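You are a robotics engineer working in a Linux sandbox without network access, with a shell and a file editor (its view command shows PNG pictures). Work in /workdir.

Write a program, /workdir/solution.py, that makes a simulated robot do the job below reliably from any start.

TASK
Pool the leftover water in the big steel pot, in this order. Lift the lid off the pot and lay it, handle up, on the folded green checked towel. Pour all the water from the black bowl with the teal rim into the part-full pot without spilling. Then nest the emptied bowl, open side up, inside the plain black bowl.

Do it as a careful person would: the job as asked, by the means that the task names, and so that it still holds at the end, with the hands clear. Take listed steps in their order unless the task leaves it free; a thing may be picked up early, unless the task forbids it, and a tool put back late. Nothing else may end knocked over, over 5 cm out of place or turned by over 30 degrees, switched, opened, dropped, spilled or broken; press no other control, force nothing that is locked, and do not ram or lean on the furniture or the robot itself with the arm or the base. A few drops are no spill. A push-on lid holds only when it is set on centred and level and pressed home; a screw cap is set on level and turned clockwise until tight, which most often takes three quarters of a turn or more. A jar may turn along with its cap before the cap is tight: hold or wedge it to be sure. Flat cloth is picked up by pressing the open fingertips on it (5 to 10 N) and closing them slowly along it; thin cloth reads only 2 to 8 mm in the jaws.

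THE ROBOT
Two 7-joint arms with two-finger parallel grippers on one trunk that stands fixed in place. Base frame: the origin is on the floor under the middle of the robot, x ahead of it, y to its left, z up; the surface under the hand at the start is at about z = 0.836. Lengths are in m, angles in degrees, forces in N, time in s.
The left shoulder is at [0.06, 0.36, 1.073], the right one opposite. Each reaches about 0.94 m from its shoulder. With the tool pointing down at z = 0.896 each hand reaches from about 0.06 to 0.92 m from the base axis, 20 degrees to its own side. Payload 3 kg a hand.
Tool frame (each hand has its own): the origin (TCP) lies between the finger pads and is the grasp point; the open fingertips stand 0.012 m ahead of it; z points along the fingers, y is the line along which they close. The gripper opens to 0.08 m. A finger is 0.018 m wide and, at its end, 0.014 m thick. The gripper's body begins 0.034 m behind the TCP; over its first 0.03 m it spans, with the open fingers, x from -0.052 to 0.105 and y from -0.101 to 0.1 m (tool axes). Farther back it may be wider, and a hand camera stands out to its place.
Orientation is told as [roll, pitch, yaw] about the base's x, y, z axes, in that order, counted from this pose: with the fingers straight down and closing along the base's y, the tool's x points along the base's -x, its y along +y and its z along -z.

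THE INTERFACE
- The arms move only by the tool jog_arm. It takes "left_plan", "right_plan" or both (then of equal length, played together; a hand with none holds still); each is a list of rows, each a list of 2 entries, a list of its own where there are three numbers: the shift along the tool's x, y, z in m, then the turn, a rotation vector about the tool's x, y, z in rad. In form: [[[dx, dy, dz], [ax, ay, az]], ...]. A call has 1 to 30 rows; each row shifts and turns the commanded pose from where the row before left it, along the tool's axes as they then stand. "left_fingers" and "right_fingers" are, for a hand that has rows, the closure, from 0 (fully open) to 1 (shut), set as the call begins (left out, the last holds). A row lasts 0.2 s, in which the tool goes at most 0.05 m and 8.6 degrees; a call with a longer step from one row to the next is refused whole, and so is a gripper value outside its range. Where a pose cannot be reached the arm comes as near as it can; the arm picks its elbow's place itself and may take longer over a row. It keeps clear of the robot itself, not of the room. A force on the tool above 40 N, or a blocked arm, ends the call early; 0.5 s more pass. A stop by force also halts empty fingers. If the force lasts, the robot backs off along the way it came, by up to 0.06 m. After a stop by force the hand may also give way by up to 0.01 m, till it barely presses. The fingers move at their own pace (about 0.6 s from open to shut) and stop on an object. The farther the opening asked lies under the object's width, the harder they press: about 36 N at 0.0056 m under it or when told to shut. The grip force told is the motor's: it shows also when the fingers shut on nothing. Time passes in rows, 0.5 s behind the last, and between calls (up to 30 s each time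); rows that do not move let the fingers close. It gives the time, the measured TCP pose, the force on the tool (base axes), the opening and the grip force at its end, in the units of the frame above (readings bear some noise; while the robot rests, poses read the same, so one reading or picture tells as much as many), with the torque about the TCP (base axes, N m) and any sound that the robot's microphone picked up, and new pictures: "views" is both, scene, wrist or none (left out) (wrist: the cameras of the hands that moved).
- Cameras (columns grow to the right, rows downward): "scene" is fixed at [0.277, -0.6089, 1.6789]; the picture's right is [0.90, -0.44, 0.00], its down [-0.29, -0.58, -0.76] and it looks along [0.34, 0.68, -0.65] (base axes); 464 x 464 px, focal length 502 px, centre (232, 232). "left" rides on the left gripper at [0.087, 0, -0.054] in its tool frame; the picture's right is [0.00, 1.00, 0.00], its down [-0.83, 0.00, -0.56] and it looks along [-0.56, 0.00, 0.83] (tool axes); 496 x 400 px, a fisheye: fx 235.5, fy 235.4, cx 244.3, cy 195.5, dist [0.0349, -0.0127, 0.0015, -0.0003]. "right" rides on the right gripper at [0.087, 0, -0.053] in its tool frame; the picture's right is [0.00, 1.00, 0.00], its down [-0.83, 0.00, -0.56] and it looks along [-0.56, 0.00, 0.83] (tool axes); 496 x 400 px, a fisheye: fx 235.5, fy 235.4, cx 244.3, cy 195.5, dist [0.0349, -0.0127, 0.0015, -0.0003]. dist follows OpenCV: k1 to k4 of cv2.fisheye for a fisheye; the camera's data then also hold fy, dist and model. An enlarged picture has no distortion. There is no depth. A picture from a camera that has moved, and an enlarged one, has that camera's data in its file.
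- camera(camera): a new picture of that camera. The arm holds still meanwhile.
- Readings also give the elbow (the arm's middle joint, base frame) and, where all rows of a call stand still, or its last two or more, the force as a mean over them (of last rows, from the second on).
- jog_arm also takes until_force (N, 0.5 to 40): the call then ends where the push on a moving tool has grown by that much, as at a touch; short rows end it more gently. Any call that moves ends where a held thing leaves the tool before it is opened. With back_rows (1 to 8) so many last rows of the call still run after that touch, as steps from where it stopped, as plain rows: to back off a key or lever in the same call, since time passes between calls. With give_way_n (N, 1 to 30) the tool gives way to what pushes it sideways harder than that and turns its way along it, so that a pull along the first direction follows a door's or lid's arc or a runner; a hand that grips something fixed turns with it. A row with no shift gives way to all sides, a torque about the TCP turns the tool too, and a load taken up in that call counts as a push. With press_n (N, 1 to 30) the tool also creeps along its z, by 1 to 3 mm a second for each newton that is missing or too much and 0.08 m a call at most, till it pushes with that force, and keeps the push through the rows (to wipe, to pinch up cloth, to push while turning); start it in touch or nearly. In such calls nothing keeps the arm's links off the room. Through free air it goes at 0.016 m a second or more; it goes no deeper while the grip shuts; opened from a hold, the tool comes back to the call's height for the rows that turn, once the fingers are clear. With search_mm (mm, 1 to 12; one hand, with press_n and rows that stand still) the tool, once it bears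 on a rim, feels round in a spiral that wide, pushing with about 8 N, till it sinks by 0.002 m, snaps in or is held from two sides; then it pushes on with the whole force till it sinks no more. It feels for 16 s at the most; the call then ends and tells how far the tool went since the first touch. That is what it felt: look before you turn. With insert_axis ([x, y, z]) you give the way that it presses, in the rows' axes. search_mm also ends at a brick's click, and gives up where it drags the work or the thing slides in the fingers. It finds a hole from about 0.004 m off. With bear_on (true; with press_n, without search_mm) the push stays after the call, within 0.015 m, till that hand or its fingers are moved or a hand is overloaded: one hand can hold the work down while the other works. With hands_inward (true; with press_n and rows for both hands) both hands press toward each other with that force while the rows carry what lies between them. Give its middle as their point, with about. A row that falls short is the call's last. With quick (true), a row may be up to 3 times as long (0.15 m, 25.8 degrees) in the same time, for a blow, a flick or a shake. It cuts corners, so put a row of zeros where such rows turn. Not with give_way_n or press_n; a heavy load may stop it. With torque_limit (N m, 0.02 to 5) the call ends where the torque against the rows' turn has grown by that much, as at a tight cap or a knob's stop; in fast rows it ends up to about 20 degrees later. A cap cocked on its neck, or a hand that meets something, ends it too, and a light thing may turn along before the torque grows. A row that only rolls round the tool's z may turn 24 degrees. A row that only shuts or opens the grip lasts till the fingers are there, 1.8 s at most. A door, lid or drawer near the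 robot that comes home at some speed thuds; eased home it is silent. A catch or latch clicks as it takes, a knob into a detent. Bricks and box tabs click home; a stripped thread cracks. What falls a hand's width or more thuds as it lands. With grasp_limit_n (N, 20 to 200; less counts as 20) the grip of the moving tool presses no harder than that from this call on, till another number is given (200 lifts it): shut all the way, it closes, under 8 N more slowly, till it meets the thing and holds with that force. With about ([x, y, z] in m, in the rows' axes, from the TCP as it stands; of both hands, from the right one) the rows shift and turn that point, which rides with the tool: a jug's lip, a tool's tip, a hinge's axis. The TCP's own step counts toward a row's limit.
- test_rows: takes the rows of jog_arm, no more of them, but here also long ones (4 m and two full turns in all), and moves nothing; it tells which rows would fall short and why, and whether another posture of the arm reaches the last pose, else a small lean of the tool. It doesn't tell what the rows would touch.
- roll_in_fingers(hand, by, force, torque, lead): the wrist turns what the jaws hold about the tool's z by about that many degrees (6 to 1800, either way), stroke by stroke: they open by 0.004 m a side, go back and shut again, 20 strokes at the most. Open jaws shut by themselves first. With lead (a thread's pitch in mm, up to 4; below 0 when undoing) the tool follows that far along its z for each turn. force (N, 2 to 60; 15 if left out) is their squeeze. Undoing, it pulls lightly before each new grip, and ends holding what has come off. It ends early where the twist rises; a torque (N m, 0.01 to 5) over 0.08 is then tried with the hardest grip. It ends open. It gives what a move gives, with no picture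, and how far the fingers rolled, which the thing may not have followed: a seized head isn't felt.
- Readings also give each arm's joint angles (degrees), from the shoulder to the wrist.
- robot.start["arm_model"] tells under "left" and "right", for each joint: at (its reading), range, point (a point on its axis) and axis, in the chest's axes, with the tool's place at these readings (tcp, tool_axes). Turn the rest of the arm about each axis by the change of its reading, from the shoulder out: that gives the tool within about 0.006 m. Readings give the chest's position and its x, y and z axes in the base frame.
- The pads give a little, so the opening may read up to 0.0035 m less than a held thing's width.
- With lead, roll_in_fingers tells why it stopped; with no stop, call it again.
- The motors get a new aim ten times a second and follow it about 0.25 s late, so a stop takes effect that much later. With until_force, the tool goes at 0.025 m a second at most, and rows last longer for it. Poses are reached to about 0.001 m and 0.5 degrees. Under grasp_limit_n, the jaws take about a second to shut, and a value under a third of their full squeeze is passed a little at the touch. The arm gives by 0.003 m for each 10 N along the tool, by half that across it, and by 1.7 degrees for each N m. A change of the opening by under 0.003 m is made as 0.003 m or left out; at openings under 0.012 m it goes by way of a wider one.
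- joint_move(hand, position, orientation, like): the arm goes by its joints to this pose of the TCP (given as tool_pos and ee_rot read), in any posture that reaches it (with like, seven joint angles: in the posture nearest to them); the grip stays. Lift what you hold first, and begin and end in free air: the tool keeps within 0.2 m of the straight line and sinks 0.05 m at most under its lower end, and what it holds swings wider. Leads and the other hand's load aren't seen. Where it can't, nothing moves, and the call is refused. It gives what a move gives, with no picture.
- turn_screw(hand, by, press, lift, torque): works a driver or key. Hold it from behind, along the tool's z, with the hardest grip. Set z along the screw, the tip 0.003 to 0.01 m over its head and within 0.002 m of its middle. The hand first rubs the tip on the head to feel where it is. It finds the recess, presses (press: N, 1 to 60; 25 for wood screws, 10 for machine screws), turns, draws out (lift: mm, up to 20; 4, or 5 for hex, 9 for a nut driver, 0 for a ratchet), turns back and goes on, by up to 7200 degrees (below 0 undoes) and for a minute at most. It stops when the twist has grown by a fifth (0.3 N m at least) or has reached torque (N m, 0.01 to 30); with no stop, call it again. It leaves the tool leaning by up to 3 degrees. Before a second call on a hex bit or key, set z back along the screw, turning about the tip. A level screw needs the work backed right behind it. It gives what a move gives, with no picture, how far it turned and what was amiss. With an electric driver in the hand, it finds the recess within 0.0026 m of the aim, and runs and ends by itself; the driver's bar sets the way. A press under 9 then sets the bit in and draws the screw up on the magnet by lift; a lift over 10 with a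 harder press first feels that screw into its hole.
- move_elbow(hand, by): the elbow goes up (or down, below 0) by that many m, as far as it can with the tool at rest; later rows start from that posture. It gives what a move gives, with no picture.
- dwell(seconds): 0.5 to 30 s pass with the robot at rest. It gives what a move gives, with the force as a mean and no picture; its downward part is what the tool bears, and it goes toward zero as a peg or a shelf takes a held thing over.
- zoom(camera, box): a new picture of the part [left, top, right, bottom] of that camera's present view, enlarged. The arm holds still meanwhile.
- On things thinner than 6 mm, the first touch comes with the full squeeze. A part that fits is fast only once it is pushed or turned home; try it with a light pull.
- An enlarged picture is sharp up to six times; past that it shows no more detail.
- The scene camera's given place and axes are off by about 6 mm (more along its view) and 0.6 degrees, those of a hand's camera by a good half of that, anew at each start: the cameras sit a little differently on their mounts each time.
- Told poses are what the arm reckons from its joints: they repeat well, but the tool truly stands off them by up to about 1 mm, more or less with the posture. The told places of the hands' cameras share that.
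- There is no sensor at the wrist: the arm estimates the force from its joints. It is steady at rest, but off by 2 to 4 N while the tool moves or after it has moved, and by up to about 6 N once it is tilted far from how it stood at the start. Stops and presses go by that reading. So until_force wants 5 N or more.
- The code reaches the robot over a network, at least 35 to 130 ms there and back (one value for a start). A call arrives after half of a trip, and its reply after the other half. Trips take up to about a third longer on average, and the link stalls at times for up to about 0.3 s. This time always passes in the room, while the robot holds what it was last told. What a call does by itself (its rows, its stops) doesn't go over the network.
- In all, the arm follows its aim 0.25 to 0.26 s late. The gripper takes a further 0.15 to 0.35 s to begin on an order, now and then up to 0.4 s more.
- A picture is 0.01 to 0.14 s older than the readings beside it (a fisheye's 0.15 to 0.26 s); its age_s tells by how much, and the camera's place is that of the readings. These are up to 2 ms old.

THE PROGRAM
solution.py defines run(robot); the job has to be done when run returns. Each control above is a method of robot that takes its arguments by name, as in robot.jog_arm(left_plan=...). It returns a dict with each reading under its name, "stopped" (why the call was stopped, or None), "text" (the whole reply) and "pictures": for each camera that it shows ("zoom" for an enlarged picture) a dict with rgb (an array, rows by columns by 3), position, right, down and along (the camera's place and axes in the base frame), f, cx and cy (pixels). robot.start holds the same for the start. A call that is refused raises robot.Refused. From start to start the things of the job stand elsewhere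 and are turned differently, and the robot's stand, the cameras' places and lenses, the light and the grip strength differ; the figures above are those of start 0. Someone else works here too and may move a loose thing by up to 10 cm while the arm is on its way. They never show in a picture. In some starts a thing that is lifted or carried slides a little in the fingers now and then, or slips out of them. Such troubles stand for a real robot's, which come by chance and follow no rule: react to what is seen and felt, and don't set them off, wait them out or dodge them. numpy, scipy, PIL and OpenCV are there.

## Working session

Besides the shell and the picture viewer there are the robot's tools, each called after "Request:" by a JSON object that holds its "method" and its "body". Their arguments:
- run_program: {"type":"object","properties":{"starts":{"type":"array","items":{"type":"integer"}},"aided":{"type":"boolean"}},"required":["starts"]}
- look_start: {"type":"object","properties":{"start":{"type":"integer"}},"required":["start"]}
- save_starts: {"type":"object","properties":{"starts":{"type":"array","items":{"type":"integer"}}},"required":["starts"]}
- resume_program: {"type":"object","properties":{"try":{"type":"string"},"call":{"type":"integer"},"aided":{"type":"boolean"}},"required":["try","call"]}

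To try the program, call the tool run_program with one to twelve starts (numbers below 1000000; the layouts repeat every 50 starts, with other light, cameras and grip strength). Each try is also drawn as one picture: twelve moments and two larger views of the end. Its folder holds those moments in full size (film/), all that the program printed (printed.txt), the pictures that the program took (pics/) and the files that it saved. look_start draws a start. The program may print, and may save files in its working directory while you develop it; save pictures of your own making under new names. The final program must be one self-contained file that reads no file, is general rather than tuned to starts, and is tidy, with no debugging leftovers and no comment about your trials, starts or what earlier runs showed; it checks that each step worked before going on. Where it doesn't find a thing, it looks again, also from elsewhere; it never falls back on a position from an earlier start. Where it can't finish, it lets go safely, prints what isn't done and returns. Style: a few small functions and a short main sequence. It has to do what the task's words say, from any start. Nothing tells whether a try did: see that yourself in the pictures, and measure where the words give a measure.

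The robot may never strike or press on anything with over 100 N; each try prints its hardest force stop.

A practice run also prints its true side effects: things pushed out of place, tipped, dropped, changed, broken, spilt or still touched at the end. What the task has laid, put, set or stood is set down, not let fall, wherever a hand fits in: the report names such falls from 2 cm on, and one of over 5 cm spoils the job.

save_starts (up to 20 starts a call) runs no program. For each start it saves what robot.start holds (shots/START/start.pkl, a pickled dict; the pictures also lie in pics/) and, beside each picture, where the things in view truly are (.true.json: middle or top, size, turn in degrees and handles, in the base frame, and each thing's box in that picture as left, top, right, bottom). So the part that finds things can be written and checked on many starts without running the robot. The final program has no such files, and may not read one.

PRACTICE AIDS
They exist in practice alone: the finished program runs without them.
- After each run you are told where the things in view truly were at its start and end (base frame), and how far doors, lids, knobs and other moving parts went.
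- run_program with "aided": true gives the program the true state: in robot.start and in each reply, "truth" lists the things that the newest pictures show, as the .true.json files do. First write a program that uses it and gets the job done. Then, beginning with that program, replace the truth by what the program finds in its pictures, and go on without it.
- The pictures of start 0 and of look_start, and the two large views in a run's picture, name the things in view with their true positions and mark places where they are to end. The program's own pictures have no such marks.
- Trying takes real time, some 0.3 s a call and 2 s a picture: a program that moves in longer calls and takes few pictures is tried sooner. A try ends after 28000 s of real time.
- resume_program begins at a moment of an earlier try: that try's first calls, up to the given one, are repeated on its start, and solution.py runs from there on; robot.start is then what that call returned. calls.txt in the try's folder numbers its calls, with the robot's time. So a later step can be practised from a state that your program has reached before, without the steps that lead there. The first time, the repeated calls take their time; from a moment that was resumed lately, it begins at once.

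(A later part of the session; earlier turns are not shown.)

```bash
cd /workdir && cat src/3_arm.py src/4_find.py
```

```text
# ---------------------------------------------------------------- arms

# Balls (x, y, z, radius) that cover the fingers, the hand, its camera and the wrist, in the tool's frame.
HAND_BALLS = np.array(
    [(x, y, z, 0.012) for x in (-0.022, 0.022) for y in (-0.09, -0.045, 0, 0.045, 0.09) for z in (-0.045, -0.09)]
    + [(0, -0.027, 0, 0.008), (0, 0.027, 0, 0.008), (0.09, 0, -0.06, 0.028), (-0.03, 0, -0.07, 0.03)]
    + [(0, 0, -0.14, 0.055), (0, 0, -0.2, 0.06), (0, 0, -0.25, 0.06)])


class Arm:
    """One arm: its readings, the pose it was last told, and its kinematics for planning."""

    def __init__(self, cell, side):
        self.cell, self.side = cell, side
        model, chest = cell.readings["arm_model"][side], cell.readings["chest position"]
        self.at, self.range, self.axes = (np.array(model[name]) for name in ("at", "range", "axis"))
        self.points, self.tcp = np.add(model["point"], chest), np.add(model["tcp"], chest)
        self.tool_axes = np.array(model["tool_axes"]).T
        self.shoulder = self.points[0]
        self.outward = np.sign(self.shoulder[1])
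        self.aim = self.tool()

    def reading(self, name):
        return np.array(self.cell.readings[f"{self.side}_{name}"])

    def tool(self):
        turn = Rotation.from_euler("xyz", self.reading("ee_rot"), degrees=True)
        return rigid(self.reading("tool_pos"), turn.as_rotvec()) @ FREE

    def where(self, grip=FREE):
        return as_key(self.aim @ np.linalg.inv(grip))

    def is_at(self, pose):
        shift, turn = difference(pose, self.tool())
        return np.linalg.norm(shift) < 0.008 and np.linalg.norm(turn) < 0.06

    def grips(self):
        return 0.0012 < self.reading("width") < 0.012 and self.reading("grip_force") > 5

    def reckon(self, rows, trust):
        """Carries the told pose on by the rows, then draws it toward the measured one."""
        for shift, turn in rows:
            self.aim = self.aim @ rigid(shift, turn)
        trust = trust if self.is_at(self.aim) else 1
        self.aim = self.aim @ rigid(*trust * np.array(difference(self.aim, self.tool())))

    def chain(self, joints):
        """Joint axes, joint places and tool poses for many sets of joint angles."""
        turn, shift = np.tile(np.eye(3), (len(joints), 1, 1)), np.zeros((len(joints), 3))
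        axes, points = [], []
        for axis, point, angle in zip(self.axes, self.points, (joints - self.at).T):
            axes.append(turn @ axis)
            points.append(turn @ point + shift)
            turn = turn @ Rotation.from_rotvec(np.outer(angle, axis), degrees=True).as_matrix()
            shift = points[-1] - turn @ point
        tools = np.tile(np.eye(4), (len(joints), 1, 1))
        tools[:, :3, :3], tools[:, :3, 3] = turn @ self.tool_axes, turn @ self.tcp + shift
        return np.stack(axes, 1), np.stack(points, 1), tools

    def solve(self, joints, goals, rounds):
        """Damped least-squares inverse kinematics; gives the joints and how far the tools stay off."""
        middle, half = self.range.mean(1), np.ptp(self.range, axis=1) / 2
        for _ in range(rounds):
            axes, points, tools = self.chain(joints)
            twist = Rotation.from_matrix(goals[:, :3, :3] @ tools[:, :3, :3].transpose(0, 2, 1)).as_rotvec()
            miss = np.hstack([goals[:, :3, 3] - tools[:, :3, 3], 0.3 * twist])
            jacobian = np.concatenate([np.cross(axes, tools[:, None, :3, 3] - points), 0.3 * axes], 2)
            ease = -0.15 * ((joints - middle) / half) ** 5 - 0.15 * np.radians(joints) * [0, 0, 1, 0, 0, 0, 0]
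            rest = miss - np.einsum("nj,njk->nk", ease, jacobian)
            pull = np.linalg.solve(jacobian.transpose(0, 2, 1) @ jacobian + 2e-4 * np.eye(6), rest[..., None])
            step = np.degrees(ease + (jacobian @ pull)[..., 0])
            step *= 20 / np.maximum(np.abs(step).max(1, keepdims=True), 20)
            joints = np.clip(joints + step, *self.range.T)
        return joints, np.linalg.norm(miss, axis=1)

    def natural(self, tools):
        """The joints, elbow up, for tools that point roughly down."""
        swing = bearing(tools[:, :3, 3] - self.shoulder)
        joints = np.tile([0.0, 0, 0, 110, 0, 70, 0], (len(tools), 1))
        joints[:, 0] = -self.outward * swing
        middle = self.range[6].mean()
        joints[:, 6] = middle + wrap(self.outward * (bearing(-tools[:, :3, 0]) - swing) - middle)
        return self.solve(joints, tools, 20)[0]

    def follow(self, tools, from_here):
        """For ways (n, steps, 4, 4): the joints along them, and ratings of their margins (1 is ample)."""
        joints = np.tile(self.reading("joint angles"), (len(tools), 1)) if from_here else self.natural(tools[:, 0])
        course, ratings = [], []
        for goals in tools.transpose(1, 0, 2, 3):
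            joints, miss = self.solve(joints, goals, 6)
            margin = np.minimum(joints - self.range[:, 0], self.range[:, 1] - joints).min(1)
            stretch, fold = joints[:, 3] - 30, joints[:, 5]
            ratings.append(np.min([margin / 20, stretch / 20, fold / 20, 2.5 - miss / 0.002], axis=0))
            course.append(joints)
        return np.stack(course, 1), np.stack(ratings, 1)

    def balls(self, joints):
        """Centres and radii of balls that cover the hand, wrist, forearm and elbow."""
        _, points, tools = self.chain(joints)
        hand = np.einsum("nij,bj->nbi", tools[:, :3, :3], HAND_BALLS[:, :3]) + tools[:, None, :3, 3]
        share = np.linspace(0, 1, 5)[:, None]
        forearm = points[:, None, 3] * share + points[:, None, 5] * (1 - share)
        return np.concatenate([hand, forearm], 1), np.r_[HAND_BALLS[:, 3], 0.09, 0.085, 0.07, 0.07, 0.08]


class Cell:
    """The robot, and what is known of the things round it."""

    SHAPES = {"pot": [(POT_EARS_R, POT_TOP)], "teal bowl": [(BOWL_R, RIM)], "black bowl": [(BOWL_R, RIM)],
              "lid": [(LID_R, TOWEL_TOP + 0.012), (0.05, TOWEL_TOP + 0.034)]}     # upright cylinders: radius, top

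    def __init__(self, robot):
        self.robot, self.readings = robot, dict(robot.start)
        self.arms = [Arm(self, "left"), Arm(self, "right")]
        self.places = {}                  # the lid has a place of its own once it is off the pot
        self.wall = None                  # its normal and offset
        self.handle = 0                   # bearing of the lid's handle
        self.hold, self.rest = {}, None   # what grips the thing in hand, and a key where that can be put down

    def call(self, name, **arguments):
        reply = getattr(self.robot, name)(**arguments)
        self.readings.update(reply)
        return reply

    def other(self, arm):
        return self.arms[arm is self.arms[0]]

    def room(self, centres, radii, skip):
        """The least gap between balls and the table, the wall, the trunk and the things not skipped."""
        posts = [(self.places[name], *shape) for name, shapes in self.SHAPES.items() for shape in shapes
                 if name in self.places and name not in skip]
        posts += [(arm.shoulder, 0.11, arm.shoulder[2]) for arm in self.arms] + [(np.array([-0.16, 0]), 0.04, 2)]
        gaps = [centres[..., 2] - TABLE] + ([self.wall[1] - centres[..., :2] @ self.wall[0]] if self.wall else [])
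        for place, radius, top in posts:
            out, over = apart(centres, place) - radius, centres[..., 2] - top
            gaps.append(np.hypot(np.maximum(out, 0), np.maximum(over, 0)) + np.minimum(np.maximum(out, over), 0))
        return (np.min(gaps, axis=0) - radii).min(-1)


def rate(hold, ways, skip=(), from_here=False):
    """Rates ways (n, steps, 6) by joint margins and room (1 is ample, under 0 will not do); of good ways,
    those that take less turning of the joints to get to rate a little higher."""
    ways = np.array(ways)
    ratings, bodies, turning = [], [], 0
    for arm, grip in hold.items():
        course, margins = arm.follow(matrix(ways) @ grip, from_here)
        centres, radii = arm.balls(course.reshape(-1, 7))
        ratings += [margins.ravel(), arm.cell.room(centres, radii, skip) / 0.02]
        bodies.append(centres)
        turning += np.linalg.norm(course[:, 0] - arm.reading("joint angles"), axis=1) / len(hold)
    if from_here:
        idle = arm.cell.other(arm)
        bodies.append(idle.balls(idle.reading("joint angles")[None])[0])
    if len(bodies) == 2:
        big = radii > 0.04
        gaps = np.linalg.norm(bodies[0][:, big, None] - bodies[1][:, None, big], axis=-1)
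        ratings.append((gaps - radii[big] - radii[big, None]).min((1, 2)) / 0.02)
    ratings = np.clip(np.min(ratings, axis=0), -10, 2).reshape(len(ways), -1)
    return np.minimum(ratings.min(1), 0.9) + 0.1 * ratings.mean(1) - 0.05 - turning / 1500


def best(hold, ways, skip=(), cost=0, from_here=False):
    merits = rate(hold, ways, skip, from_here) - cost
    return merits.max(), ways[np.argmax(merits)]


# ---------------------------------------------------------------- moving

def jog(arms, rows, closure=None, **options):
    """Plays one list of rows for each arm; gives why the call stopped, or None."""
    for arm, plan in zip(arms, rows):
        options[f"{arm.side}_plan"] = np.asarray(plan).tolist()
        if closure is not None:
            options[f"{arm.side}_fingers"] = closure
    stopped = arms[0].cell.call("jog_arm", **options)["stopped"]
    for arm, plan in zip(arms, rows):
        arm.reckon(plan, 1 if stopped else 0.25 if len(arms) == 1 and closure is None else 0)
    return stopped


def set_jaws(arms, width):
    jog(list(arms), np.zeros((len(arms), 1, 2, 3)), 1 - width / 0.08)


def glide(tracks, speed=0.2, spin=35.0, **options):
    """Moves tools along tracks {arm: poses} in smooth strokes of that top pace; gives why it stopped, or None."""
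    steps = [np.linalg.norm(difference(poses[:-1], poses[1:]), axis=-1) for poses in tracks.values()]
    times = np.max([np.maximum(length / speed, np.degrees(angle) / spin) for length, angle in steps], axis=0)
    clock = np.r_[0, np.cumsum(times + 1e-9)]
    strokes = int(np.ceil(clock[-1] / 3.95))
    share = np.linspace(0, 1, max(2, int(np.ceil(7.5 * clock[-1] / strokes))) + 1)
    for stroke in range(strokes):
        moments = np.minimum((stroke + share ** 2 * (3 - 2 * share)) / strokes, 1) * clock[-1]
        rows = []
        for poses in tracks.values():
            turns = Slerp(clock, Rotation.from_matrix(poses[:, :3, :3]))(moments)
            places = np.stack([np.interp(moments, clock, column) for column in poses[:, :3, 3].T], 1)
            back = turns[:-1].inv()
            rows.append(np.stack([back.apply(np.diff(places, axis=0)), (back * turns[1:]).as_rotvec()], 1))
        stopped = jog(list(tracks), rows, **options)
        if stopped:
            return stopped
    return None


def move(hold, keys, **options):
    """Moves a hold through the keys. It may end short of the last one only at a touch that was asked for."""
    tracks = {}
    for arm, grip in hold.items():
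        corners = [arm.where(grip), *keys]
        tracks[arm] = matrix(np.vstack([between(a, b, 12) for a, b in zip(corners, corners[1:])])) @ grip
    stopped = glide(tracks, **options)
    if not all(arm.grips() for arm in hold if arm in arm.cell.hold):
        raise Failed("what was held has left the fingers")
    if stopped and "until_force" in options:
        return
    if stopped or not all(arm.is_at(poses[-1]) for arm, poses in tracks.items()):
        raise Failed(stopped or "an arm did not get where it was sent")


def travel(hold, goal, **options):
    """Takes one hand to a key through free air, by the best of a few detours and either way round."""
    (arm, grip), = hold.items()
    start, ways, costs = arm.where(grip), [], []
    for turns, rise, draw in itertools.product((-360, 0, 360), (0, 0.1), (0, 0.25)):
        end = key(goal, goal[2], start[3] + wrap(goal[3] - start[3]) + turns, goal[4:])
        middle = raised((start + end) / 2, rise)
        middle[:2] += draw * (arm.shoulder - middle[:3])[:2]
        ways.append(np.vstack([np.linspace(start, middle, 9)[1:], np.linspace(middle, end, 9)[1:]]))
        costs.append(abs(end[3] - start[3]) / 900 + 2 * rise + draw)
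    move(hold, best(hold, ways, cost=np.array(costs), from_here=True)[1], **options)


def park(arm):
    """Takes an empty hand out of the way."""
    travel({arm: FREE}, key(arm.shoulder[:2] + 0.36 * heading(30 * arm.outward), 1.25, 0))


# ---------------------------------------------------------------- finding

# For each thing: how a view is scored for it, at what height, and the least score that counts.
LOOKS = {"pot": (score_lid, POT_RIM, 0.25), "lid": (score_lid, TOWEL_TOP, 0.3),
         "towel": (score_towel, TOWEL_TOP, 0.35), "teal bowl": (score_teal, RIM, 0.2),
         "black bowl": (score_black, RIM, 0.27)}
STANDPOINTS = np.array([(0.42, 0.4), (0.42, 0.05), (0.42, -0.25), (0.62, 0.25), (0.42, 0.62)])


def look(arm):
    return View(arm.cell.call("camera", camera=arm.side)["pictures"][arm.side])


def look_from(hold, place, z):
    """Takes a hand's camera to a place, from whichever side suits the arm, and looks."""
    (arm, _), = hold.items()
    travel(hold, best(hold, [[key(place, z, yaw)] for yaw in YAWS], from_here=True)[1][0])
    return look(arm)


def notice(cell, name, views, anywhere=False):
    """Looks for a thing round its last place, or more strictly anywhere; notes it and tells whether it showed."""
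    score, z, least = LOOKS[name]
    near, reach, least = (np.array([0.8, 0.1]), 0.62, 1.5 * least) if anywhere else (cell.places[name], 0.13, least)
    merit, place, view = max(((*locate(score, view, near, reach, z), view) for view in views), key=lambda fit: fit[0])
    if merit >= least:
        cell.places[name] = place
        if name == ("lid" if "lid" in cell.places else "pot"):
            cell.handle = handle_yaw(view, place, z)
    return merit >= least


def find(cell, name, view):
    """Finds a thing again in a view, and gives how far it is from its last place."""
    last = cell.places[name]
    if not notice(cell, name, [view]):
        raise Failed(f"the {name} is not to be seen where it was")
    return apart(cell.places[name], last)


def survey(cell):
    """Looks over the table from one standpoint after another until every thing in sight has been found."""
    left, right = cell.arms
    views = [look(left), look(right)]
    park(right)
    views.append(look_from({left: LOOKOUT}, STANDPOINTS[0], TABLE))
    cell.places.pop("lid", None)
    missing = set(LOOKS)
    for place in STANDPOINTS[1:]:
        views.append(look_from({left: LOOKOUT}, place, TABLE))
        missing = {name for name in missing if not notice(cell, name, views, anywhere=True)}
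        if missing in ({"lid"}, {"towel"}, set()):     # the lid may be on the pot, or on the towel
            break
    if missing - {"lid"} - set(cell.places):
        raise Failed(f"not found: {', '.join(missing - {'lid'})}")
    if cell.wall is None:
        _, angle, offset = max(wall_line(view, cell.places["pot"], np.arange(-75, 76)) for view in views)
        cell.wall = (heading(angle), offset)
```

```bash
cd /workdir && cat src/5_plan.py src/6_steps.py src/hooks.py mk.sh sm.sh
```

```text
# ---------------------------------------------------------------- planning

def column(xy, first, last, yaw):
    return np.linspace(key(xy, first, yaw), key(xy, last, yaw), 4)


def clearance(cell, places, skip):
    """How far places are from the wall and from the outlines of all things but one."""
    gaps = [apart(places, cell.places[name]) - shapes[0][0] for name, shapes in cell.SHAPES.items()
            if name in cell.places and name != skip]
    return np.min([cell.wall[1] - places @ cell.wall[0], *gaps], axis=0)


def lid_spot(cell):
    """The place nearest the towel's middle where the lid, which is wider, touches nothing else."""
    spots = cell.places["towel"] + grid(0.06).reshape(-1, 2)
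    lacking = np.maximum(LID_R + 0.012 - clearance(cell, spots, "lid"), 0)
    return spots[np.argmin(apart(spots, cell.places["towel"]) + 10 * lacking)]


def plan_lid(cell, name):
    """The hold for the lid, the key to take it at and the key to lay it at."""
    takes = [column(cell.places[name], LOOKS[name][1], HIGH + 0.06, cell.handle + flip) for flip in (0, 180)]
    lays = [column(lid_spot(cell), TOWEL_TOP, HIGH + 0.06, yaw) for yaw in YAWS]
    plans = []
    for arm, tilt in itertools.product(cell.arms, [(0, 0), (0, 15), (0, -15), (0, -30), (15, 0), (-15, 0)]):
        hold = {arm: lid_grip(tilt)}
        (taken, take), (laid, lay) = best(hold, takes, [name]), best(hold, lays, ["lid"])
        plans.append((min(taken, laid) - np.hypot(*tilt) / 40, hold, take[0], lay[0]))
    return max(plans, key=lambda plan: plan[0])[1:]


def pour_ways(pot):
    """Ways that tip the bowl about its lip, which stays over the pot's middle and sinks toward it."""
    return np.array([[key(pot - heading(yaw + side) * BOWL_R * heading(tilt)[0],
                          BOWL_HIGH - 0.045 * min(tilt / 60, 1) + BOWL_R * heading(tilt)[1],
                          yaw, tilt * heading(side + 90)) for tilt in np.linspace(0, 90, 7)]
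                     for yaw in YAWS for side in range(90, 271, 30)])


def rate_pours(hold, pours):
    """As rate, preferring to pour straight away from the hand."""
    return rate(hold, pours) - 0.1 * np.abs(pours[:, -1, 4]) / 90


def plan_carry(cell, main):
    """The two hands' hold, and their way from the bowl's place, or a roomier one nearby, to over the pot."""
    pours = pour_ways(cell.places["pot"])
    lifts = np.array([column(spot, RIM, BOWL_HIGH, yaw) for spot in open_spots(cell) for yaw in YAWS])
    shifts = apart(lifts[:, 0], cell.places["teal bowl"])
    plans = []
    for flip in (-90, 90):
        poured = rate_pours({main: astride(DEEP, flip)}, pours)
        for other_flip in (-90, 90):
            hold = {main: astride(DEEP, flip), cell.other(main): astride(ACROSS, other_flip)}
            ends = np.minimum(poured, rate(hold, pours[:, :1]))
            starts = np.minimum(rate(hold, lifts, ["teal bowl"]), rate(backed(hold), lifts[:, :1], ["teal bowl"]))
            starts -= shifts + 0.25 * (shifts > 0)
            pairs = list(itertools.product(np.argsort(-starts)[:8], np.argsort(-ends)[:8]))
            ways = [np.vstack([lifts[a], between(lifts[a, -1], pours[b, 0], 6)[1:]]) for a, b in pairs]
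            for (a, b), way, merit in zip(pairs, ways, rate(hold, ways, ["teal bowl"])):
                extra = 0.05 * (starts[a] + ends[b]) - abs(way[-1, 3] - way[0, 3]) / 2000
                plans.append((min(merit, starts[a], ends[b]) + extra, hold, way))
    return max(plans, key=lambda plan: plan[0])


def open_spots(cell):
    """Places within the things' span, and so on the table, to which the teal bowl can be slid straight."""
    teal, axes = cell.places["teal bowl"], np.array([cell.wall[0], heading(bearing(cell.wall[0]) + 90)])
    span = (np.array(list(cell.places.values())) - teal) @ axes.T
    shifts = np.array(list(itertools.product(np.arange(-2, 4), np.arange(-7, 8)))) * 0.04
    shifts = shifts[((shifts >= span.min(0)) & (shifts <= span.max(0))).all(1)] @ axes
    gaps = clearance(cell, teal + np.linspace(0, 1, 6)[:, None, None] * shifts, "teal bowl") - BOWL_R
    return teal + shifts[(gaps >= np.minimum(gaps[0], 0.02) - 0.005).all(0)]


def plan_nest(cell, hold):
    """The yaw at which to bring the bowl down into the black one, the hand rather on the robot's side."""
    (arm, _), = hold.items()
    black = cell.places["black bowl"]
    ways = [np.linspace(key(black, RIM + 0.02, yaw, NEST_TILT), key(black, BOWL_HIGH, yaw), 4) for yaw in YAWS]
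    beyond = np.maximum(heading(YAWS - bearing(black - arm.shoulder[:2]))[0], 0)
    return best(hold, ways, ["black bowl"], 0.2 * beyond)[1][0, 3]


# ---------------------------------------------------------------- handling

def come_over(hold, pose):
    """Brings a hand high over a thing at that key, its jaws half open."""
    travel(backed(hold), key(pose, HIGH, pose[3]))
    set_jaws(hold, 0.04)


def close_on(hold, pose):
    """Moves the open fingers round a thing at that key and grips it."""
    (arm, grip), = hold.items()
    move(backed(hold), [pose], speed=0.12)
    move(hold, [pose], speed=0.04, until_force=9)
    if not arm.is_at(matrix(pose) @ grip):
        raise Failed("the fingers met something on their way")
    set_jaws(hold, 0)
    if not arm.grips():
        raise Failed("the fingers shut on nothing")
    arm.cell.hold[arm] = grip


def sight(hold, name, pose):
    """Looks at the thing that is about to be taken at that key, and gives the key where it is."""
    (arm, _), = hold.items()
    if find(arm.cell, name, look(arm)) > 0.03:
        raise Failed(f"the {name} has been moved")
    turn = 0 if name == "teal bowl" else wrap(2 * (arm.cell.handle - pose[3])) / 2
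    return key(arm.cell.places[name], pose[2], pose[3] + turn, pose[4:])


def take(cell, hold, name, pose):
    """Comes down on a thing that is expected at that key, looking twice on the way, and grips it."""
    come_over(hold, pose)
    pose = sight(hold, name, pose)
    move(backed(hold), [pose], speed=0.12)
    cell.rest = sight(hold, name, pose)
    close_on(hold, cell.rest)
    if name != "pot":
        del cell.places[name]


def gauge(cell, view):
    """Corrects the one hand's grip by where its camera shows the bowl, which may have slid in the fingers."""
    (arm, grip), = cell.hold.items()
    pose, shown = rim_pose(view, arm.where(grip))
    if shown < 0.35:
        raise Failed("the bowl is not to be seen in the hand")
    cell.hold[arm] = np.linalg.inv(matrix(pose)) @ arm.tool()
    return pose


def lower(hold, pose):
    """Brings what is held down to that key, or until it is borne."""
    move(hold, [raised(pose, 0.025)], speed=0.12)
    move(hold, [raised(pose, -0.005)], speed=0.02, until_force=6)


def release(hold, width, by=0.06):
    """Opens the jaws and draws the fingers straight back."""
    set_jaws(hold, width)
    for arm, grip in list(hold.items()):
        del arm.cell.hold[arm]
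        move(backed({arm: grip}, by), [arm.where(grip)], speed=0.05)


def clear_hands(cell):
    """Puts down what is still held where it can rest, and parks both hands."""
    hold = cell.hold = {arm: grip for arm, grip in cell.hold.items() if arm.grips()}
    if hold:
        arm, grip = next(iter(hold.items()))
        here = arm.where(grip)
        if apart(here, cell.rest) > 0.02:
            top = max(here[2], HIGH + cell.rest[2] - TABLE)
            move(hold, [key(here, top, here[3]), key(cell.rest, top, cell.rest[3])], speed=0.07, spin=15)
        lower(hold, cell.rest)
        release(hold, 0.03)
    for arm in cell.arms:
        here = arm.where()
        if here[2] < HIGH:
            move({arm: FREE}, [key(here, HIGH + 0.03, here[3], here[4:])])
        park(arm)


# ---------------------------------------------------------------- the job

def lay_lid(cell):
    """Takes the lid from the pot, or from where it has come to lie, and lays it on the towel."""
    name = "lid" if "lid" in cell.places else "pot"
    hold, taken, laid = plan_lid(cell, name)
    (arm, _), = hold.items()
    park(cell.other(arm))
    take(cell, hold, name, taken)
    move(hold, [key(cell.rest, HIGH, cell.rest[3])], speed=0.05)
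    travel(hold, key(laid, HIGH, laid[3]), speed=0.14)
    cell.rest = laid
    lower(hold, laid)
    release(hold, 0.04)
    cell.places["lid"] = laid[:2]
    move(backed(hold), [key(laid, HIGH, laid[3])])
    find(cell, "lid", look(arm))


def take_in_both_hands(cell, main):
    """Grips the teal bowl, first sliding it to where both hands have room if need be; gives the way to the pot."""
    teal, helper = cell.places["teal bowl"], cell.other(main)
    _, both, way = plan_carry(cell, main)
    hold, helping = {main: both[main]}, {helper: both[helper]}
    slides = [np.vstack([column(teal, HIGH, RIM, yaw), between(key(teal, RIM, yaw), way[0], 6)]) for yaw in YAWS]
    start = best(hold, slides, ["teal bowl"], np.abs(wrap(YAWS - way[0, 3])) / 200)[1][3]
    park(helper)
    take(cell, hold, "teal bowl", start)
    if apart(start, way[0]) > 0.01 or start[3] != way[0, 3]:
        move(hold, [raised(cell.rest, 0.003), raised(way[0], 0.003), way[0]], speed=0.06, spin=20)
        cell.rest = way[0]
    come_over(helping, cell.rest)
    close_on(helping, cell.rest)
    return way


def pour_water(cell):
    """Carries the teal bowl level in both hands to over the pot, where one hand empties it."""
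    main = min(cell.arms, key=lambda arm: apart(arm.shoulder, cell.places["black bowl"]))
    helper = cell.other(main)
    way = take_in_both_hands(cell, main)
    move(cell.hold, [key(cell.rest, BOWL_HIGH, cell.rest[3])], speed=0.06)
    move(cell.hold, [way[-1]], speed=0.07, spin=15)
    release({helper: cell.hold[helper]}, 0.03, 0.08)
    find(cell, "pot", look_from({helper: WATCH}, cell.places["pot"], POT_RIM))
    park(helper)
    gauge(cell, look(main))
    pours = pour_ways(cell.places["pot"])
    pour = pours[np.argmax(rate_pours(cell.hold, pours) - apart(pours[:, 0], way[-1]))]
    move(cell.hold, pour[:1], speed=0.05, spin=15)
    move(cell.hold, pour[1:], spin=24)
    cell.call("dwell", seconds=2)
    tipped = np.hypot(*gauge(cell, look(main))[4:])
    move(cell.hold, pour[-2::-1])
    if tipped < 75:
        raise Failed("the bowl did not tip far enough")


def nest_bowl(cell):
    (arm, _), = cell.hold.items()
    for _ in range(3):
        yaw = plan_nest(cell, cell.hold)
        travel(cell.hold, key(cell.places["black bowl"], BOWL_HIGH, yaw))
        view = look(arm)
        if find(cell, "black bowl", view) < 0.02:
            break
    gauge(cell, view)
    black, hold = cell.places["black bowl"], dict(cell.hold)
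    cell.rest = key(black - 0.003 * heading(yaw), RIM + 0.024, yaw, NEST_TILT)
    lower(hold, cell.rest)
    rim_pose(look(arm), arm.where(hold[arm]))
    release(hold, 0.012, 0.01)
    set_jaws(hold, 0)
    cell.hold[arm] = rigid([0, 0, 0.016]) @ hold[arm]
    pose = gauge(cell, look(arm))
    move(cell.hold, [raised(pose, 0.01), key(black, RIM + 0.028, yaw)], speed=0.03)
    rim_pose(look(arm), arm.where(cell.hold[arm]))
    move(cell.hold, [key(black, RIM + 0.008, yaw)], speed=0.015, until_force=6)
    hold = dict(cell.hold)
    rim_pose(look(arm), arm.where(hold[arm]))
    release(hold, 0.012)
    rim = rim_pose(look(arm), key(black, RIM + 0.008, yaw))
    move(hold, [key(black, RIM + 0.15, yaw)])
    rim = rim_pose(look(arm), key(black, RIM + 0.008, yaw))


def persist(cell, step):
    """Does a step; if it fails, frees the hands, looks round afresh and tries again."""
    for _ in range(3):
        try:
            return step(cell)
        except Failed as trouble:
            print(f"{step.__name__}: {trouble}; trying again")
            clear_hands(cell)
            survey(cell)
    return step(cell)


def run(robot):
    cell = Cell(robot)
    steps = [lay_lid, pour_water, nest_bowl]
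    try:
        survey(cell)
        while steps:
            persist(cell, steps[0])
            del steps[0]
    except (Failed, robot.Refused) as trouble:
        print(f"Not done: {', '.join(step.__name__ for step in steps)} ({trouble})")
    try:
        clear_hands(cell)
    except (Failed, robot.Refused) as trouble:
        print(f"The hands are not parked ({trouble})")


# ================= dev hooks
import time as _time
_t0 = _time.time()
def log(*a):
    with open('log.txt', 'a') as f: f.write(' '.join(str(x) for x in a) + '\n')
np.set_printoptions(precision=3, suppress=True, linewidth=200)
TRUE = {}
def _absorb(truth):
    bowls = []
    for o in truth or []:
        n = o['name']
        if n == 'black bowl': TRUE['blacktop'] = np.array(o['top'])
    for o in truth or []:
        n = o['name']
        if 'centre' not in o: continue
        if n == 'pot lid': TRUE['lid'] = o
        elif n == 'stock pot': TRUE['pot'] = o
        elif n == 'folded tea towel': TRUE['towel'] = o
        elif n == 'plastic bowl':
            isb = 'blacktop' in TRUE and np.linalg.norm(np.array(o['centre'][:2]) - TRUE['blacktop'][:2]) < 0.02 and o['centre'][2] < 0.8735
            TRUE['black bowl' if isb else 'teal bowl'] = o
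def _txt(n):
    o = TRUE.get(n)
    return f"{n.split()[0]} {o['centre']} t{o['tilt']}" if o else ''
_call = Cell.call
def call(self, name, **a):
    r = _call(self, name, **a); self.n = getattr(self, 'n', 0) + 1
    if self.n == 1: _absorb(self.robot.start.get('truth'))
    _absorb(r.get('truth'))
    notes = [l[:150] for l in r['text'].split('\n') if 'sound' in l or 'short' in l]
    if (r['stopped'] and 'as much as was asked' not in r['stopped']) or notes: log('   !', self.n, name, (r['stopped'] or '')[:150], notes)
    return r
Cell.call = call
def _state(arm):
    r = arm.cell.readings; h = arm.side
    return f"{h[0]} p{np.array(r[h+'_tool_pos'])} F{r[h+'_force']} w{r[h+'_width']} q{np.round(r[h+'_joint angles']).astype(int).tolist()}"
_locate = locate
_fits = []
def locate(*a, **k):
    r = _locate(*a, **k); _fits.append(r); return r
_notice = notice
def notice(cell, name, views, *a, **k):
    del _fits[:]; ok = _notice(cell, name, views, *a, **k)
    o = TRUE.get('lid' if name == 'pot' and 'lid' not in cell.places else name)
    b = max(_fits, key=lambda f: f[0]); e = np.round(1000 * (b[1] - o['centre'][:2])) if o else ''
    log('  see', cell.n, name, bool(ok), np.round([f[0] for f in _fits], 2), b[1], 'err', e, 'handle %.0f/%s' % (cell.handle, o and o['yaw']) if name in ('pot', 'lid') else '')
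    return ok
_rim = rim_pose
def rim_pose(view, guess):
    r = _rim(view, guess); log('  rim', r[0], '%.2f' % r[1], 'off', (r[0] - guess) * [1000, 1000, 1000, 0, 1, 1] // 1, _txt('teal bowl'), _txt('black bowl')); return r
def _wrap(name, show):
    f = globals()[name]
    def g(*a, **k):
        t = _time.time()
        try: r = f(*a, **k)
        except Failed as e:
            log('FAILED in', name, e); raise
        show(r, _time.time() - t, *a, **k); return r
    g.__name__ = name; globals()[name] = g
def _hs(tag):
    def show(r, t, hold, *a, **k):
        for arm in hold: log(tag, arm.cell.n, _state(arm))
    return show
for _n in ('close_on', 'lower', 'release'): _wrap(_n, _hs(_n))
_wrap('plan_lid', lambda r, t, *a: log('plan_lid', [x.side for x in r[0]], as_key(list(r[0].values())[0] @ FREE)[4:], r[1], r[2], '%.1fs' % t))
_wrap('plan_carry', lambda r, t, *a: log('plan_carry %.2f' % r[0], [round(g[1, 0]) for g in r[1].values()], r[2][0], r[2][-1], '%.1fs' % t))
_wrap('plan_nest', lambda r, t, *a: log('plan_nest', r))
_wrap('survey', lambda r, t, cell: log('survey', cell.n, 'wall %.0f %.3f' % (bearing(cell.wall[0]), cell.wall[1] - cell.wall[0] @ cell.places['pot']), '%.0fs' % t))
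for _n in ('lay_lid', 'pour_water', 'nest_bowl'):
    _wrap(_n, lambda r, t, cell, n=_n: log('DONE', n, cell.n, 'clock', cell.readings['clock'], '%.0fs' % t, *map(_txt, ('lid', 'towel', 'teal bowl', 'black bowl'))))
_best = best
def best(hold, ways, skip=(), cost=0, from_here=False):
    r = _best(hold, ways, skip, cost, from_here)
    if from_here and r[0] < 0.3: log('  poor travel %.2f' % r[0], r[1][0], r[1][7], r[1][-1])
    return r
cd /workdir; cat src/[1-6]_*.py > solution.py; cp solution.py clean.py
[ "$1" = dev ] && cat src/hooks.py $2 >> solution.py
python3 -m py_compile solution.py && wc -l solution.py
# summary of a run: bash sm.sh 024
for d in $(ls -d /workdir/runs/$1_start* | sort -V); do echo "== ${d##*/}"; grep -E "${2:-FAILED|!|poor|plan_carry|DONE nest}" $d/log.txt | cut -c1-${3:-200}; done
```

```bash
cd /workdir && cat dev/t_pot.py dev/common.py dev/sub.py dev/mont.py dev/t_plan5.py; cat runs/024_start24/log.txt | cut -c1-220; ls runs/024_start24 runs/024_start24/pics; nproc
```

```text
import sys,glob,time,os; sys.path.insert(0,'/workdir/dev')
from common import *
exec(open('/workdir/clean.py').read())
np.set_printoptions(precision=3,suppress=True,linewidth=200)
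for d in sorted(glob.glob('runs/02[34]_start*')+glob.glob('runs/01[89]_start*')):
    s=int(d.split('start')[1]); c=truth(s)['pot'][:2]; out=[]
    for f in sorted(glob.glob(d+'/pics/*_[lr]*.png')):
        j=json.load(open(f[:-4]+'.json')); n=int(os.path.basename(f)[:3])
        if (n<45 and '/02' in d) or apart(np.array(j['position']),c)>0.32 or j['position'][2]<1.1: continue
        v=View(pic(f)); sc,xy=locate(score_pot,v,c,0.13,POT_RIM)
        off=grid(0.28); S=score_pot(v,c+off,POT_RIM); S[(np.linalg.norm(off,axis=-1)<0.035)|(np.abs(off).max(-1)>0.13)]=-1
        out.append('%s %.2f/%.2f e%.0f'%(os.path.basename(f)[:5],sc,S.max(),1000*apart(xy,c)))
    print(d[5:],' | '.join(out[:7]))
import json,pickle,numpy as np
def load(s): return pickle.load(open(f'/workdir/shots/{s}/start.pkl','rb'))
def truth(s):
    L=[]
    for c in ('scene','left','right'):
        L+=json.load(open(f'/workdir/shots/{s}/pics/000_{c}.true.json'))['things']
    T={}
    for t in L:
        if t['name']=='black bowl': T['black']=np.array(t['top'])
    for t in L:
        n=t['name']
        if n=='pot lid': T['lid']=np.array(t['centre']);T['lid_yaw']=t['yaw']
        if n=='stock pot': T['pot']=np.array(t['centre']);T['pot_yaw']=t['yaw']
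        if n=='folded tea towel': T['towel']=np.array(t['centre']);T['towel_yaw']=t['yaw']
        if n=='plastic bowl' and np.linalg.norm(np.array(t['centre'][:2])-T['black'][:2])>0.02: T['teal']=np.array(t['centre'])
    return T
import cv2
from PIL import Image
def project(p,P):
    d=np.asarray(P,float)-p['position']
    x,y,z=d@np.asarray(p['right']),d@np.asarray(p['down']),d@np.asarray(p['along'])
    if p.get('model')=='fisheye':
        r=np.hypot(x,y)+1e-12; t=np.arctan2(r,z); k=p['dist']
        td=t*(1+k[0]*t**2+k[1]*t**4+k[2]*t**6+k[3]*t**8)
        return np.stack([p['cx']+p['f']*td*x/r,p['cy']+p['fy']*td*y/r],-1)
    return np.stack([p['cx']+p['f']*x/z,p['cy']+p['f']*y/z],-1)
def topview(p,z,x0,x1,y0,y1,res=0.002):
    xs=np.arange(x1,x0,-res); ys=np.arange(y1,y0,-res)
    X,Y=np.meshgrid(xs,ys,indexing='ij')
    uv=project(p,np.stack([X,Y,X*0+z],-1)).astype(np.float32)
    return cv2.remap(p['rgb'],uv[...,0],uv[...,1],cv2.INTER_LINEAR)
def pic(path):
    path=path[:-4] if path.endswith('.png') else path
    j=json.load(open(path+'.json')); j=j.get('camera',j) if isinstance(j.get('camera'),dict) else j
    j['rgb']=np.array(Image.open(path+'.png').convert('RGB')); return j
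def ray(p,uv):
    uv=np.asarray(uv,float); x=(uv[...,0]-p['cx'])/p['f']; y=(uv[...,1]-p['cy'])/p.get('fy',p['f'])
    if p.get('model')=='fisheye':
        td=np.hypot(x,y)+1e-12; t=td.copy(); k=p['dist']
        for _ in range(8): t=td/(1+k[0]*t**2+k[1]*t**4+k[2]*t**6+k[3]*t**8)
        x,y,z=x/td*np.sin(t),y/td*np.sin(t),np.cos(t)
    else: z=np.ones_like(x)
    return x[...,None]*np.array(p['right'])+y[...,None]*np.array(p['down'])+z[...,None]*np.array(p['along'])
def onplane(p,uv,z):
    d=ray(p,uv); o=np.array(p['position']); return o+d*((z-o[2])/d[...,2:3])
def sub(p,a,b):
    p=p if p.startswith('/') else '/workdir/src/'+p
    s=open(p).read(); assert s.count(a)==1,(p,s.count(a),a); open(p,'w').write(s.replace(a,b))
def cut(p,a,b,new):
    p=p if p.startswith('/') else '/workdir/src/'+p
    s=open(p).read(); i=s.index(a); j=s.index(b,i) if b else len(s); open(p,'w').write(s[:i]+new+s[j:])
import sys,numpy as np,cv2
from PIL import Image
def mont(files,out,cols=3,size=None,labels=None):
    ims=[np.array(Image.open(f).convert('RGB')) if isinstance(f,str) else f.copy() for f in files]
    if size: ims=[cv2.resize(i,(size,int(size*i.shape[0]/i.shape[1])),interpolation=cv2.INTER_AREA) for i in ims]
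    H=max(i.shape[0] for i in ims);W=max(i.shape[1] for i in ims)
    o=[]
    for k,i in enumerate(ims):
        c=np.zeros((H,W,3),np.uint8);c[:i.shape[0],:i.shape[1]]=i
        l=labels[k] if labels else (files[k].split('/')[-1][:-4] if isinstance(files[k],str) else str(k))
        cv2.putText(c,l,(3,14),0,0.45,(255,255,0),1);o.append(c)
    while len(o)%cols:o.append(o[0]*0)
    Image.fromarray(np.vstack([np.hstack(o[i:i+cols]) for i in range(0,len(o),cols)])).save(out)
if __name__=='__main__':
    mont(sys.argv[3:],'/workdir/dev/t.png',int(sys.argv[1]),int(sys.argv[2]) or None)
import sys,time; sys.path.insert(0,'/workdir/dev')
from common import *
exec(open('/workdir/clean.py').read())
np.set_printoptions(precision=2,suppress=True,linewidth=200)
class R: pass
def mk(s):
    r=R(); r.start=load(s); T=truth(s); c=Cell(r)
    c.places={'pot':T['pot'][:2],'teal bowl':T['teal'][:2],'black bowl':T['black'][:2],'towel':T['towel'][:2]}
    n=heading(T['pot_yaw']+82); c.wall=(n,n@T['pot'][:2]+0.247); c.handle=T['lid_yaw']
    return c,T
if __name__=='__main__':
  for s in map(int,sys.argv[1:]) if sys.argv[1:] else range(0,40):
    c,T=mk(s); t=c.places; t0=time.time()
    t['lid']=lid_spot(c); L,Rr=c.arms
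    def txt(p):
        hold=p[1]
        w=p[2]
        parts=[rate(hold,[w[:4]],['teal bowl'])[0],rate(backed(hold),[w[:1]],['teal bowl'])[0],rate(hold,[w[3:]],['teal bowl'])[0],rate(hold,[w[-1:]])[0]]
        return '%.2f %d %d y%d>%d %s at %s'%(p[0],*[round(g[1,0]) for g in hold.values()],w[0,3],w[-1,3],np.array(parts),w[0,:2]-t['teal bowl'])
    p=plan_carry(c,L,[t['teal bowl']]); o=txt(p)
    if p[0]<0.55:
        sp=open_spots(c); o+=' || %d '%len(sp)+txt(plan_carry(c,L,sp))
    print(f'{s:2d}',o,'%.1fs'%(time.time()-t0),flush=True)
  see 7 black bowl True [0.23 0.34 0.65 0.69] [0.287 0.241] err [-4.  1.] 
  see 7 towel True [0.85 0.95 0.72 0.62] [0.658 0.23 ] err [-0. -4.] 
  see 7 pot True [0.21 0.8  0.21 0.49] [ 0.555 -0.169] err [-7. -1.] handle 48/-130.0
  see 7 teal bowl True [0.09 0.5  0.63 0.86] [ 0.304 -0.1  ] err [-6.  2.] 
  see 7 lid False [0.21 0.22 0.17 0.18] [0.931 0.342] err [369. 510.] handle 48/-130.0
survey 7 wall 0 0.244 74s
plan_lid ['left'] [ 0. -0.] [  0.555  -0.169   1.009 228.406   0.      0.   ] [ 0.654  0.23   0.853 15.     0.     0.   ] 2.0s
  see 11 pot True [0.62] [ 0.565 -0.162] err [3. 6.] handle 46/-130.0
  see 13 pot True [0.42] [ 0.564 -0.163] err [2. 5.] handle 48/-130.0
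close_on 16 l p[ 0.564 -0.163  1.035] F[1.6, 1.3, 1.7] w0.0064 q[24, 39, 32, 73, -20, 74, -76]
lower 21 l p[0.653 0.23  0.881] F[0.7, 0.1, -1.7] w0.0064 q[6, 25, 7, 115, -4, 41, 30]
release 23 l p[0.654 0.23  0.941] F[0.5, -0.5, 1.3] w0.0404 q[6, 19, 7, 113, -3, 48, 30]
  see 25 lid True [0.88] [0.657 0.229] err [-3. -3.] handle 14/15.0
DONE lay_lid 25 clock 68.5 53s lid [0.66, 0.232, 0.87] t0 towel [0.658, 0.234, 0.844] t0 teal [0.31, -0.102, 0.869] t0 black [0.291, 0.24, 0.869] t0
plan_carry 0.53 [1, -1] [0.304 0.06  0.901 0.    0.    0.   ] [ 0.623 -0.104  1.137 75.    -0.    -0.   ] 2.6s
  see 29 teal bowl True [0.85] [ 0.304 -0.102] err [-6. -0.] 
  see 31 teal bowl True [0.67] [ 0.304 -0.099] err [-6.  3.] 
close_on 34 l p[ 0.34  -0.037  0.876] F[2.4, -1.3, 0.6] w0.0053 q[30, 9, 23, 142, 47, 27, -21]
close_on 40 r p[0.229 0.059 0.886] F[0.0, -2.7, -0.5] w0.0083 q[-21, -26, 99, 151, -25, 20, 14]
release 45 r p[ 0.592 -0.222  1.187] F[-0.2, 0.4, -0.9] w0.0304 q[79, -27, -63, 121, 8, 54, -155]
  see 47 pot True [0.35] [ 0.568 -0.177] err [ 6. -9.] handle 14/-82.0
  rim [ 0.619 -0.113  1.129 75.    -3.222  1.664] 0.64 off [-4. -9. -8.  0. -4.  1.] teal [0.626, -0.106, 1.104] t3 black [0.291, 0.24, 0.869] t0
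  rim [  0.562  -0.178   1.178  74.999 -45.52  -74.61 ] 0.75 off [-6. -1.  3.  0. -1.  3.] teal [0.584, -0.16, 1.182] t88 black [0.291, 0.24, 0.869] t0
DONE pour_water 54 clock 153.6 244s lid [0.66, 0.232, 0.87] t0 towel [0.658, 0.234, 0.844] t0 teal [0.632, -0.116, 1.109] t2 black [0.291, 0.24, 0.869] t0
plan_nest -15.0
  see 56 black bowl True [0.65] [0.29  0.247] err [-1.  7.] 
  rim [  0.285   0.241   1.136 -14.958   5.616  -0.178] 0.77 off [-2.  0. -2.  0.  5. -1.] teal [0.289, 0.238, 1.108] t6 black [0.291, 0.24, 0.869] t0
lower 58 l p[0.361 0.223 0.918] F[1.7, -0.1, -0.3] w0.0041 q[15, -16, 8, 160, 9, 47, -90]
  rim [  0.287   0.249   0.92  -15.02    0.166  -8.868] 0.78 off [-1.  0. -1.  0.  0.  0.] teal [0.294, 0.242, 0.894] t10 black [0.291, 0.24, 0.869] t0
release 61 l p[0.363 0.223 0.927] F[1.4, -1.1, 1.4] w0.0121 q[15, -18, 8, 159, 8, 49, -90]
  rim [  0.284   0.248   0.91  -15.034   1.316  -7.191] 0.90 off [-8.  0. -5.  0.  1.  1.] teal [0.29, 0.244, 0.883] t8 black [0.284, 0.243, 0.869] t0
  rim [  0.29    0.249   0.926 -15.044  -0.338  -1.993] 0.90 off [ 0.  1. -3.  0. -1. -2.] teal [0.293, 0.244, 0.899] t3 black [0.284, 0.244, 0.869] t0
  rim [  0.29    0.248   0.906 -15.044  -0.319  -2.156] 0.91 off [ 0.  1. -3.  0. -1. -3.] teal [0.293, 0.243, 0.879] t3 black [0.291, 0.244, 0.869] t0
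release 69 l p[0.39  0.22  0.973] F[1.6, -0.4, 0.9] w0.012 q[14, -14, 6, 147, 8, 65, -91]
  rim [  0.289   0.248   0.907 -15.     -0.249  -2.226] 1.00 off [-1.  1. -3.  0. -1. -3.] teal [0.293, 0.243, 0.879] t3 black [0.291, 0.244, 0.869] t0
  rim [  0.289   0.249   0.908 -15.      0.314  -2.576] 1.00 off [-1.  1. -2.  0.  0. -3.] teal [0.293, 0.243, 0.879] t3 black [0.291, 0.244, 0.869] t0
DONE nest_bowl 72 clock 180.5 44s lid [0.66, 0.232, 0.87] t0 towel [0.658, 0.234, 0.844] t0 teal [0.293, 0.243, 0.879] t3 black [0.291, 0.244, 0.869] t0
runs/024_start24:
calls.txt
film
film.png
log.txt
pics
printed.txt
solution.py

runs/024_start24/pics:
000_left.json
000_left.png
000_right.json
000_right.png
000_scene.json
000_scene.png
001_left.json
001_left.png
002_right.json
002_right.png
006_left.json
006_left.png
008_left.json
008_left.png
014_left.json
014_left.png
016_left.json
016_left.png
032_left.json
032_left.png
037_left.json
037_left.png
040_left.json
040_left.png
063_right.json
063_right.png
065_left.json
065_left.png
071_left.json
071_left.png
075_left.json
075_left.png
078_left.json
078_left.png
083_left.json
083_left.png
085_left.json
085_left.png
087_left.json
087_left.png
091_left.json
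091_left.png
093_left.json
093_left.png
2
```

View /workdir/runs/024_start24/film.png

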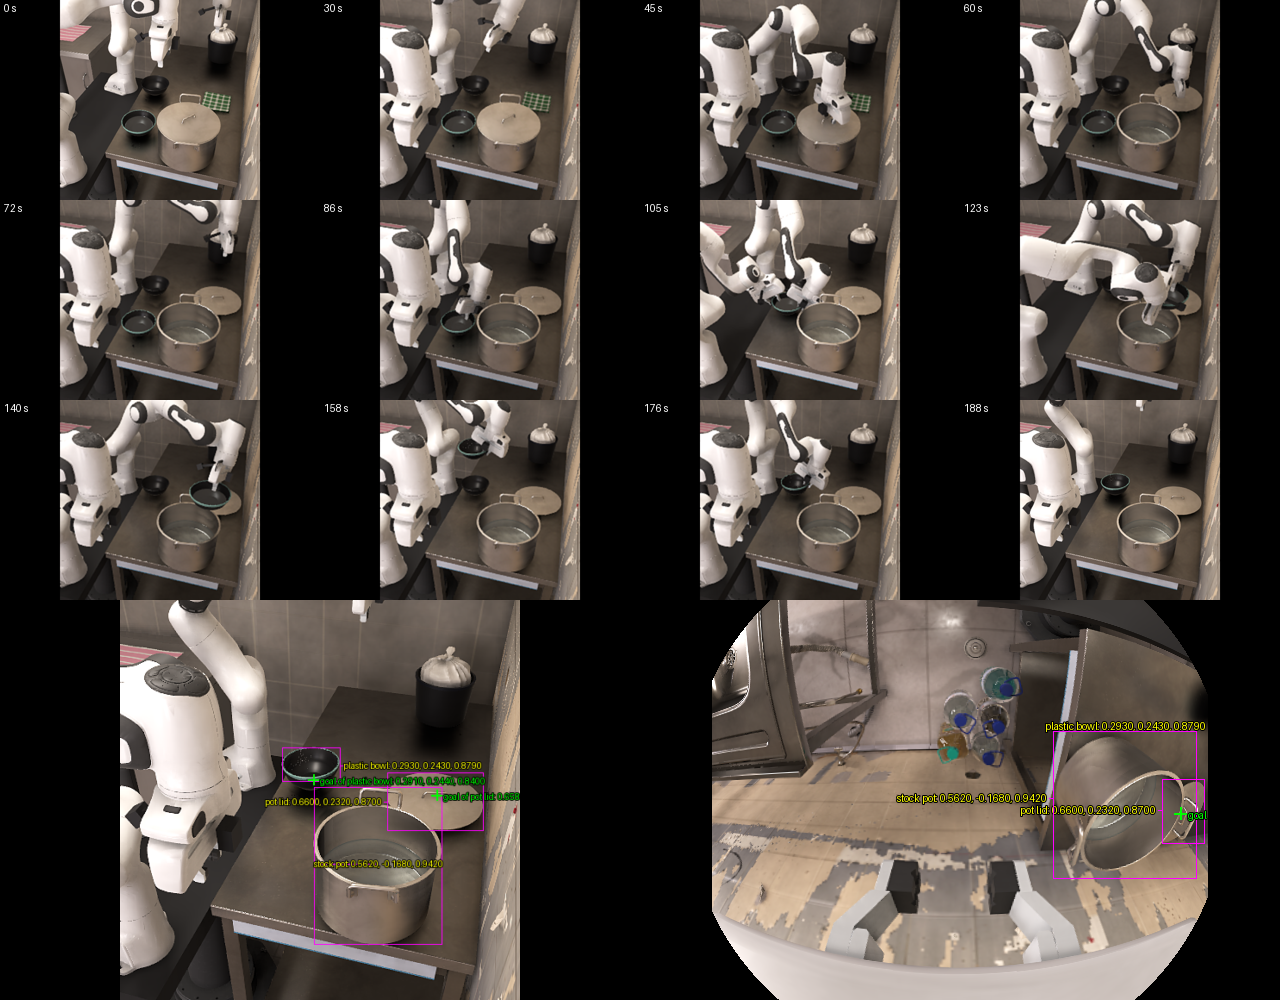

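```bash
cd /workdir && tail -15 runs/024_start11/log.txt | cut -c1-220; cat runs/024_start11/printed.txt | tail; tail -12 runs/024_start5/log.txt | cut -c1-220; python3 dev/mont.py 4 400 runs/024_start24/pics/{063_right,065_left,071_left,075_left,078_left,083_left,091_left,093_left}.png
```

```text
FAILED in release stopped in row 13 (right hand): the arm was blocked; the commanded pose is now the measured one
FAILED in pour_water stopped in row 13 (right hand): the arm was blocked; the commanded pose is now the measured one
lower 48 l p[ 0.571 -0.011  0.877] F[0.1, 0.2, -1.4] w0.0054 q[13, 43, 24, 87, -2, 74, -54]
  see 61 black bowl True [0.58 0.41 0.27 0.79] [0.728 0.246] err [3. 2.] 
  see 61 teal bowl True [0.91 0.81 0.87 0.8 ] [ 0.492 -0.014] err [-7. -5.] 
  see 61 lid True [0.84 0.31 0.2  0.87] [0.868 0.013] err [-5.  1.] handle -29/150.0
  see 61 pot True [0.16 0.49 0.18 0.22] [ 0.585 -0.276] err [-12.  -7.] handle -29/-127.0
  see 61 towel False [0. 0. 0. 0.] [ 0.386 -0.49 ] err [-492. -506.] 
survey 61 wall -45 0.244 23s
plan_carry 0.31 [1, -1] [ 0.492 -0.014  0.901  0.     0.     0.   ] [ 0.657 -0.234  1.137 90.    -0.    -0.   ] 2.2s
  see 65 teal bowl True [0.79] [ 0.501 -0.005] err [2. 4.] 
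  see 67 teal bowl True [0.7] [ 0.501 -0.006] err [2. 3.] 
close_on 70 l p[ 0.572 -0.006  0.876] F[-0.2, -0.8, 1.9] w0.0048 q[5, 45, 34, 88, -10, 74, -50]
close_on 75 r p[ 0.425 -0.006  0.886] F[-1.4, 0.4, -0.7] w0.0069 q[-62, -27, 109, 147, -35, 2, -2]
release 80 r p[ 0.658 -0.354  1.187] F[-0.2, -0.5, -0.7] w0.0298 q[41, 16, -60, 92, 47, 93, -202]
  File "solution.py", line 798, in pour_water
    find(cell, "pot", look_from({helper: WATCH}, cell.places["pot"], POT_RIM))
                      ~~~~~~~~~^^^^^^^^^^^^^^^^^^^^^^^^^^^^^^^^^^^^^^^^^^^^^^
  File "solution.py", line 542, in look_from
    travel(hold, best(hold, [[key(place, z, yaw)] for yaw in YAWS], from_here=True)[1][0])
                 ~~~~^^^^^^^^^^^^^^^^^^^^^^^^^^^^^^^^^^^^^^^^^^^^^^^^^^^^^^^^^^^^^^
  File "solution.py", line 941, in best
    if from_here and r[0] < 0.3: log('  poor travel %.2f' % r[0], r[1][0], r[1][7], r[1][-1])
                                                                           ~~~~^^^
IndexError: list index out of range
  see 136 teal bowl True [0.38 0.3  0.87 0.72] [0.278 0.024] err [ 2. -4.] 
  see 136 towel False [0. 0. 0. 0.] [ 0.718 -0.406] err [ 123. -568.] 
survey 136 wall 0 0.253 24s
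plan_carry 0.92 [-1, 1] [   0.278    0.024    0.901 -165.       0.       0.   ] [   0.481   -0.276    1.137 -210.       0.      -0.   ] 2.8s
  see 140 teal bowl True [0.82] [0.275 0.026] err [-1. -2.] 
  see 142 teal bowl True [0.64] [0.273 0.027] err [-3. -1.] 
close_on 145 l p[0.204 0.008 0.876] F[-1.4, -2.4, 2.8] w0.0032 q[73, -4, 0, 157, -47, 35, 39]
close_on 150 r p[0.346 0.046 0.885] F[-2.3, -0.3, 0.6] w0.007 q[41, 22, 8, 116, 16, 71, -65]
release 155 r p[ 0.585 -0.338  1.187] F[-2.8, 0.9, -0.4] w0.0304 q[8, 16, -14, 80, 18, 117, -64]
  see 157 pot False [0.14] [ 0.569 -0.228] err [  7. -10.] handle 46/-82.0
FAILED in pour_water the pot is not to be seen where it was
lower 161 l p[0.204 0.008 0.876] F[-0.8, -1.9, -0.5] w0.0032 q[73, -3, 0, 157, -47, 35, 39]
```

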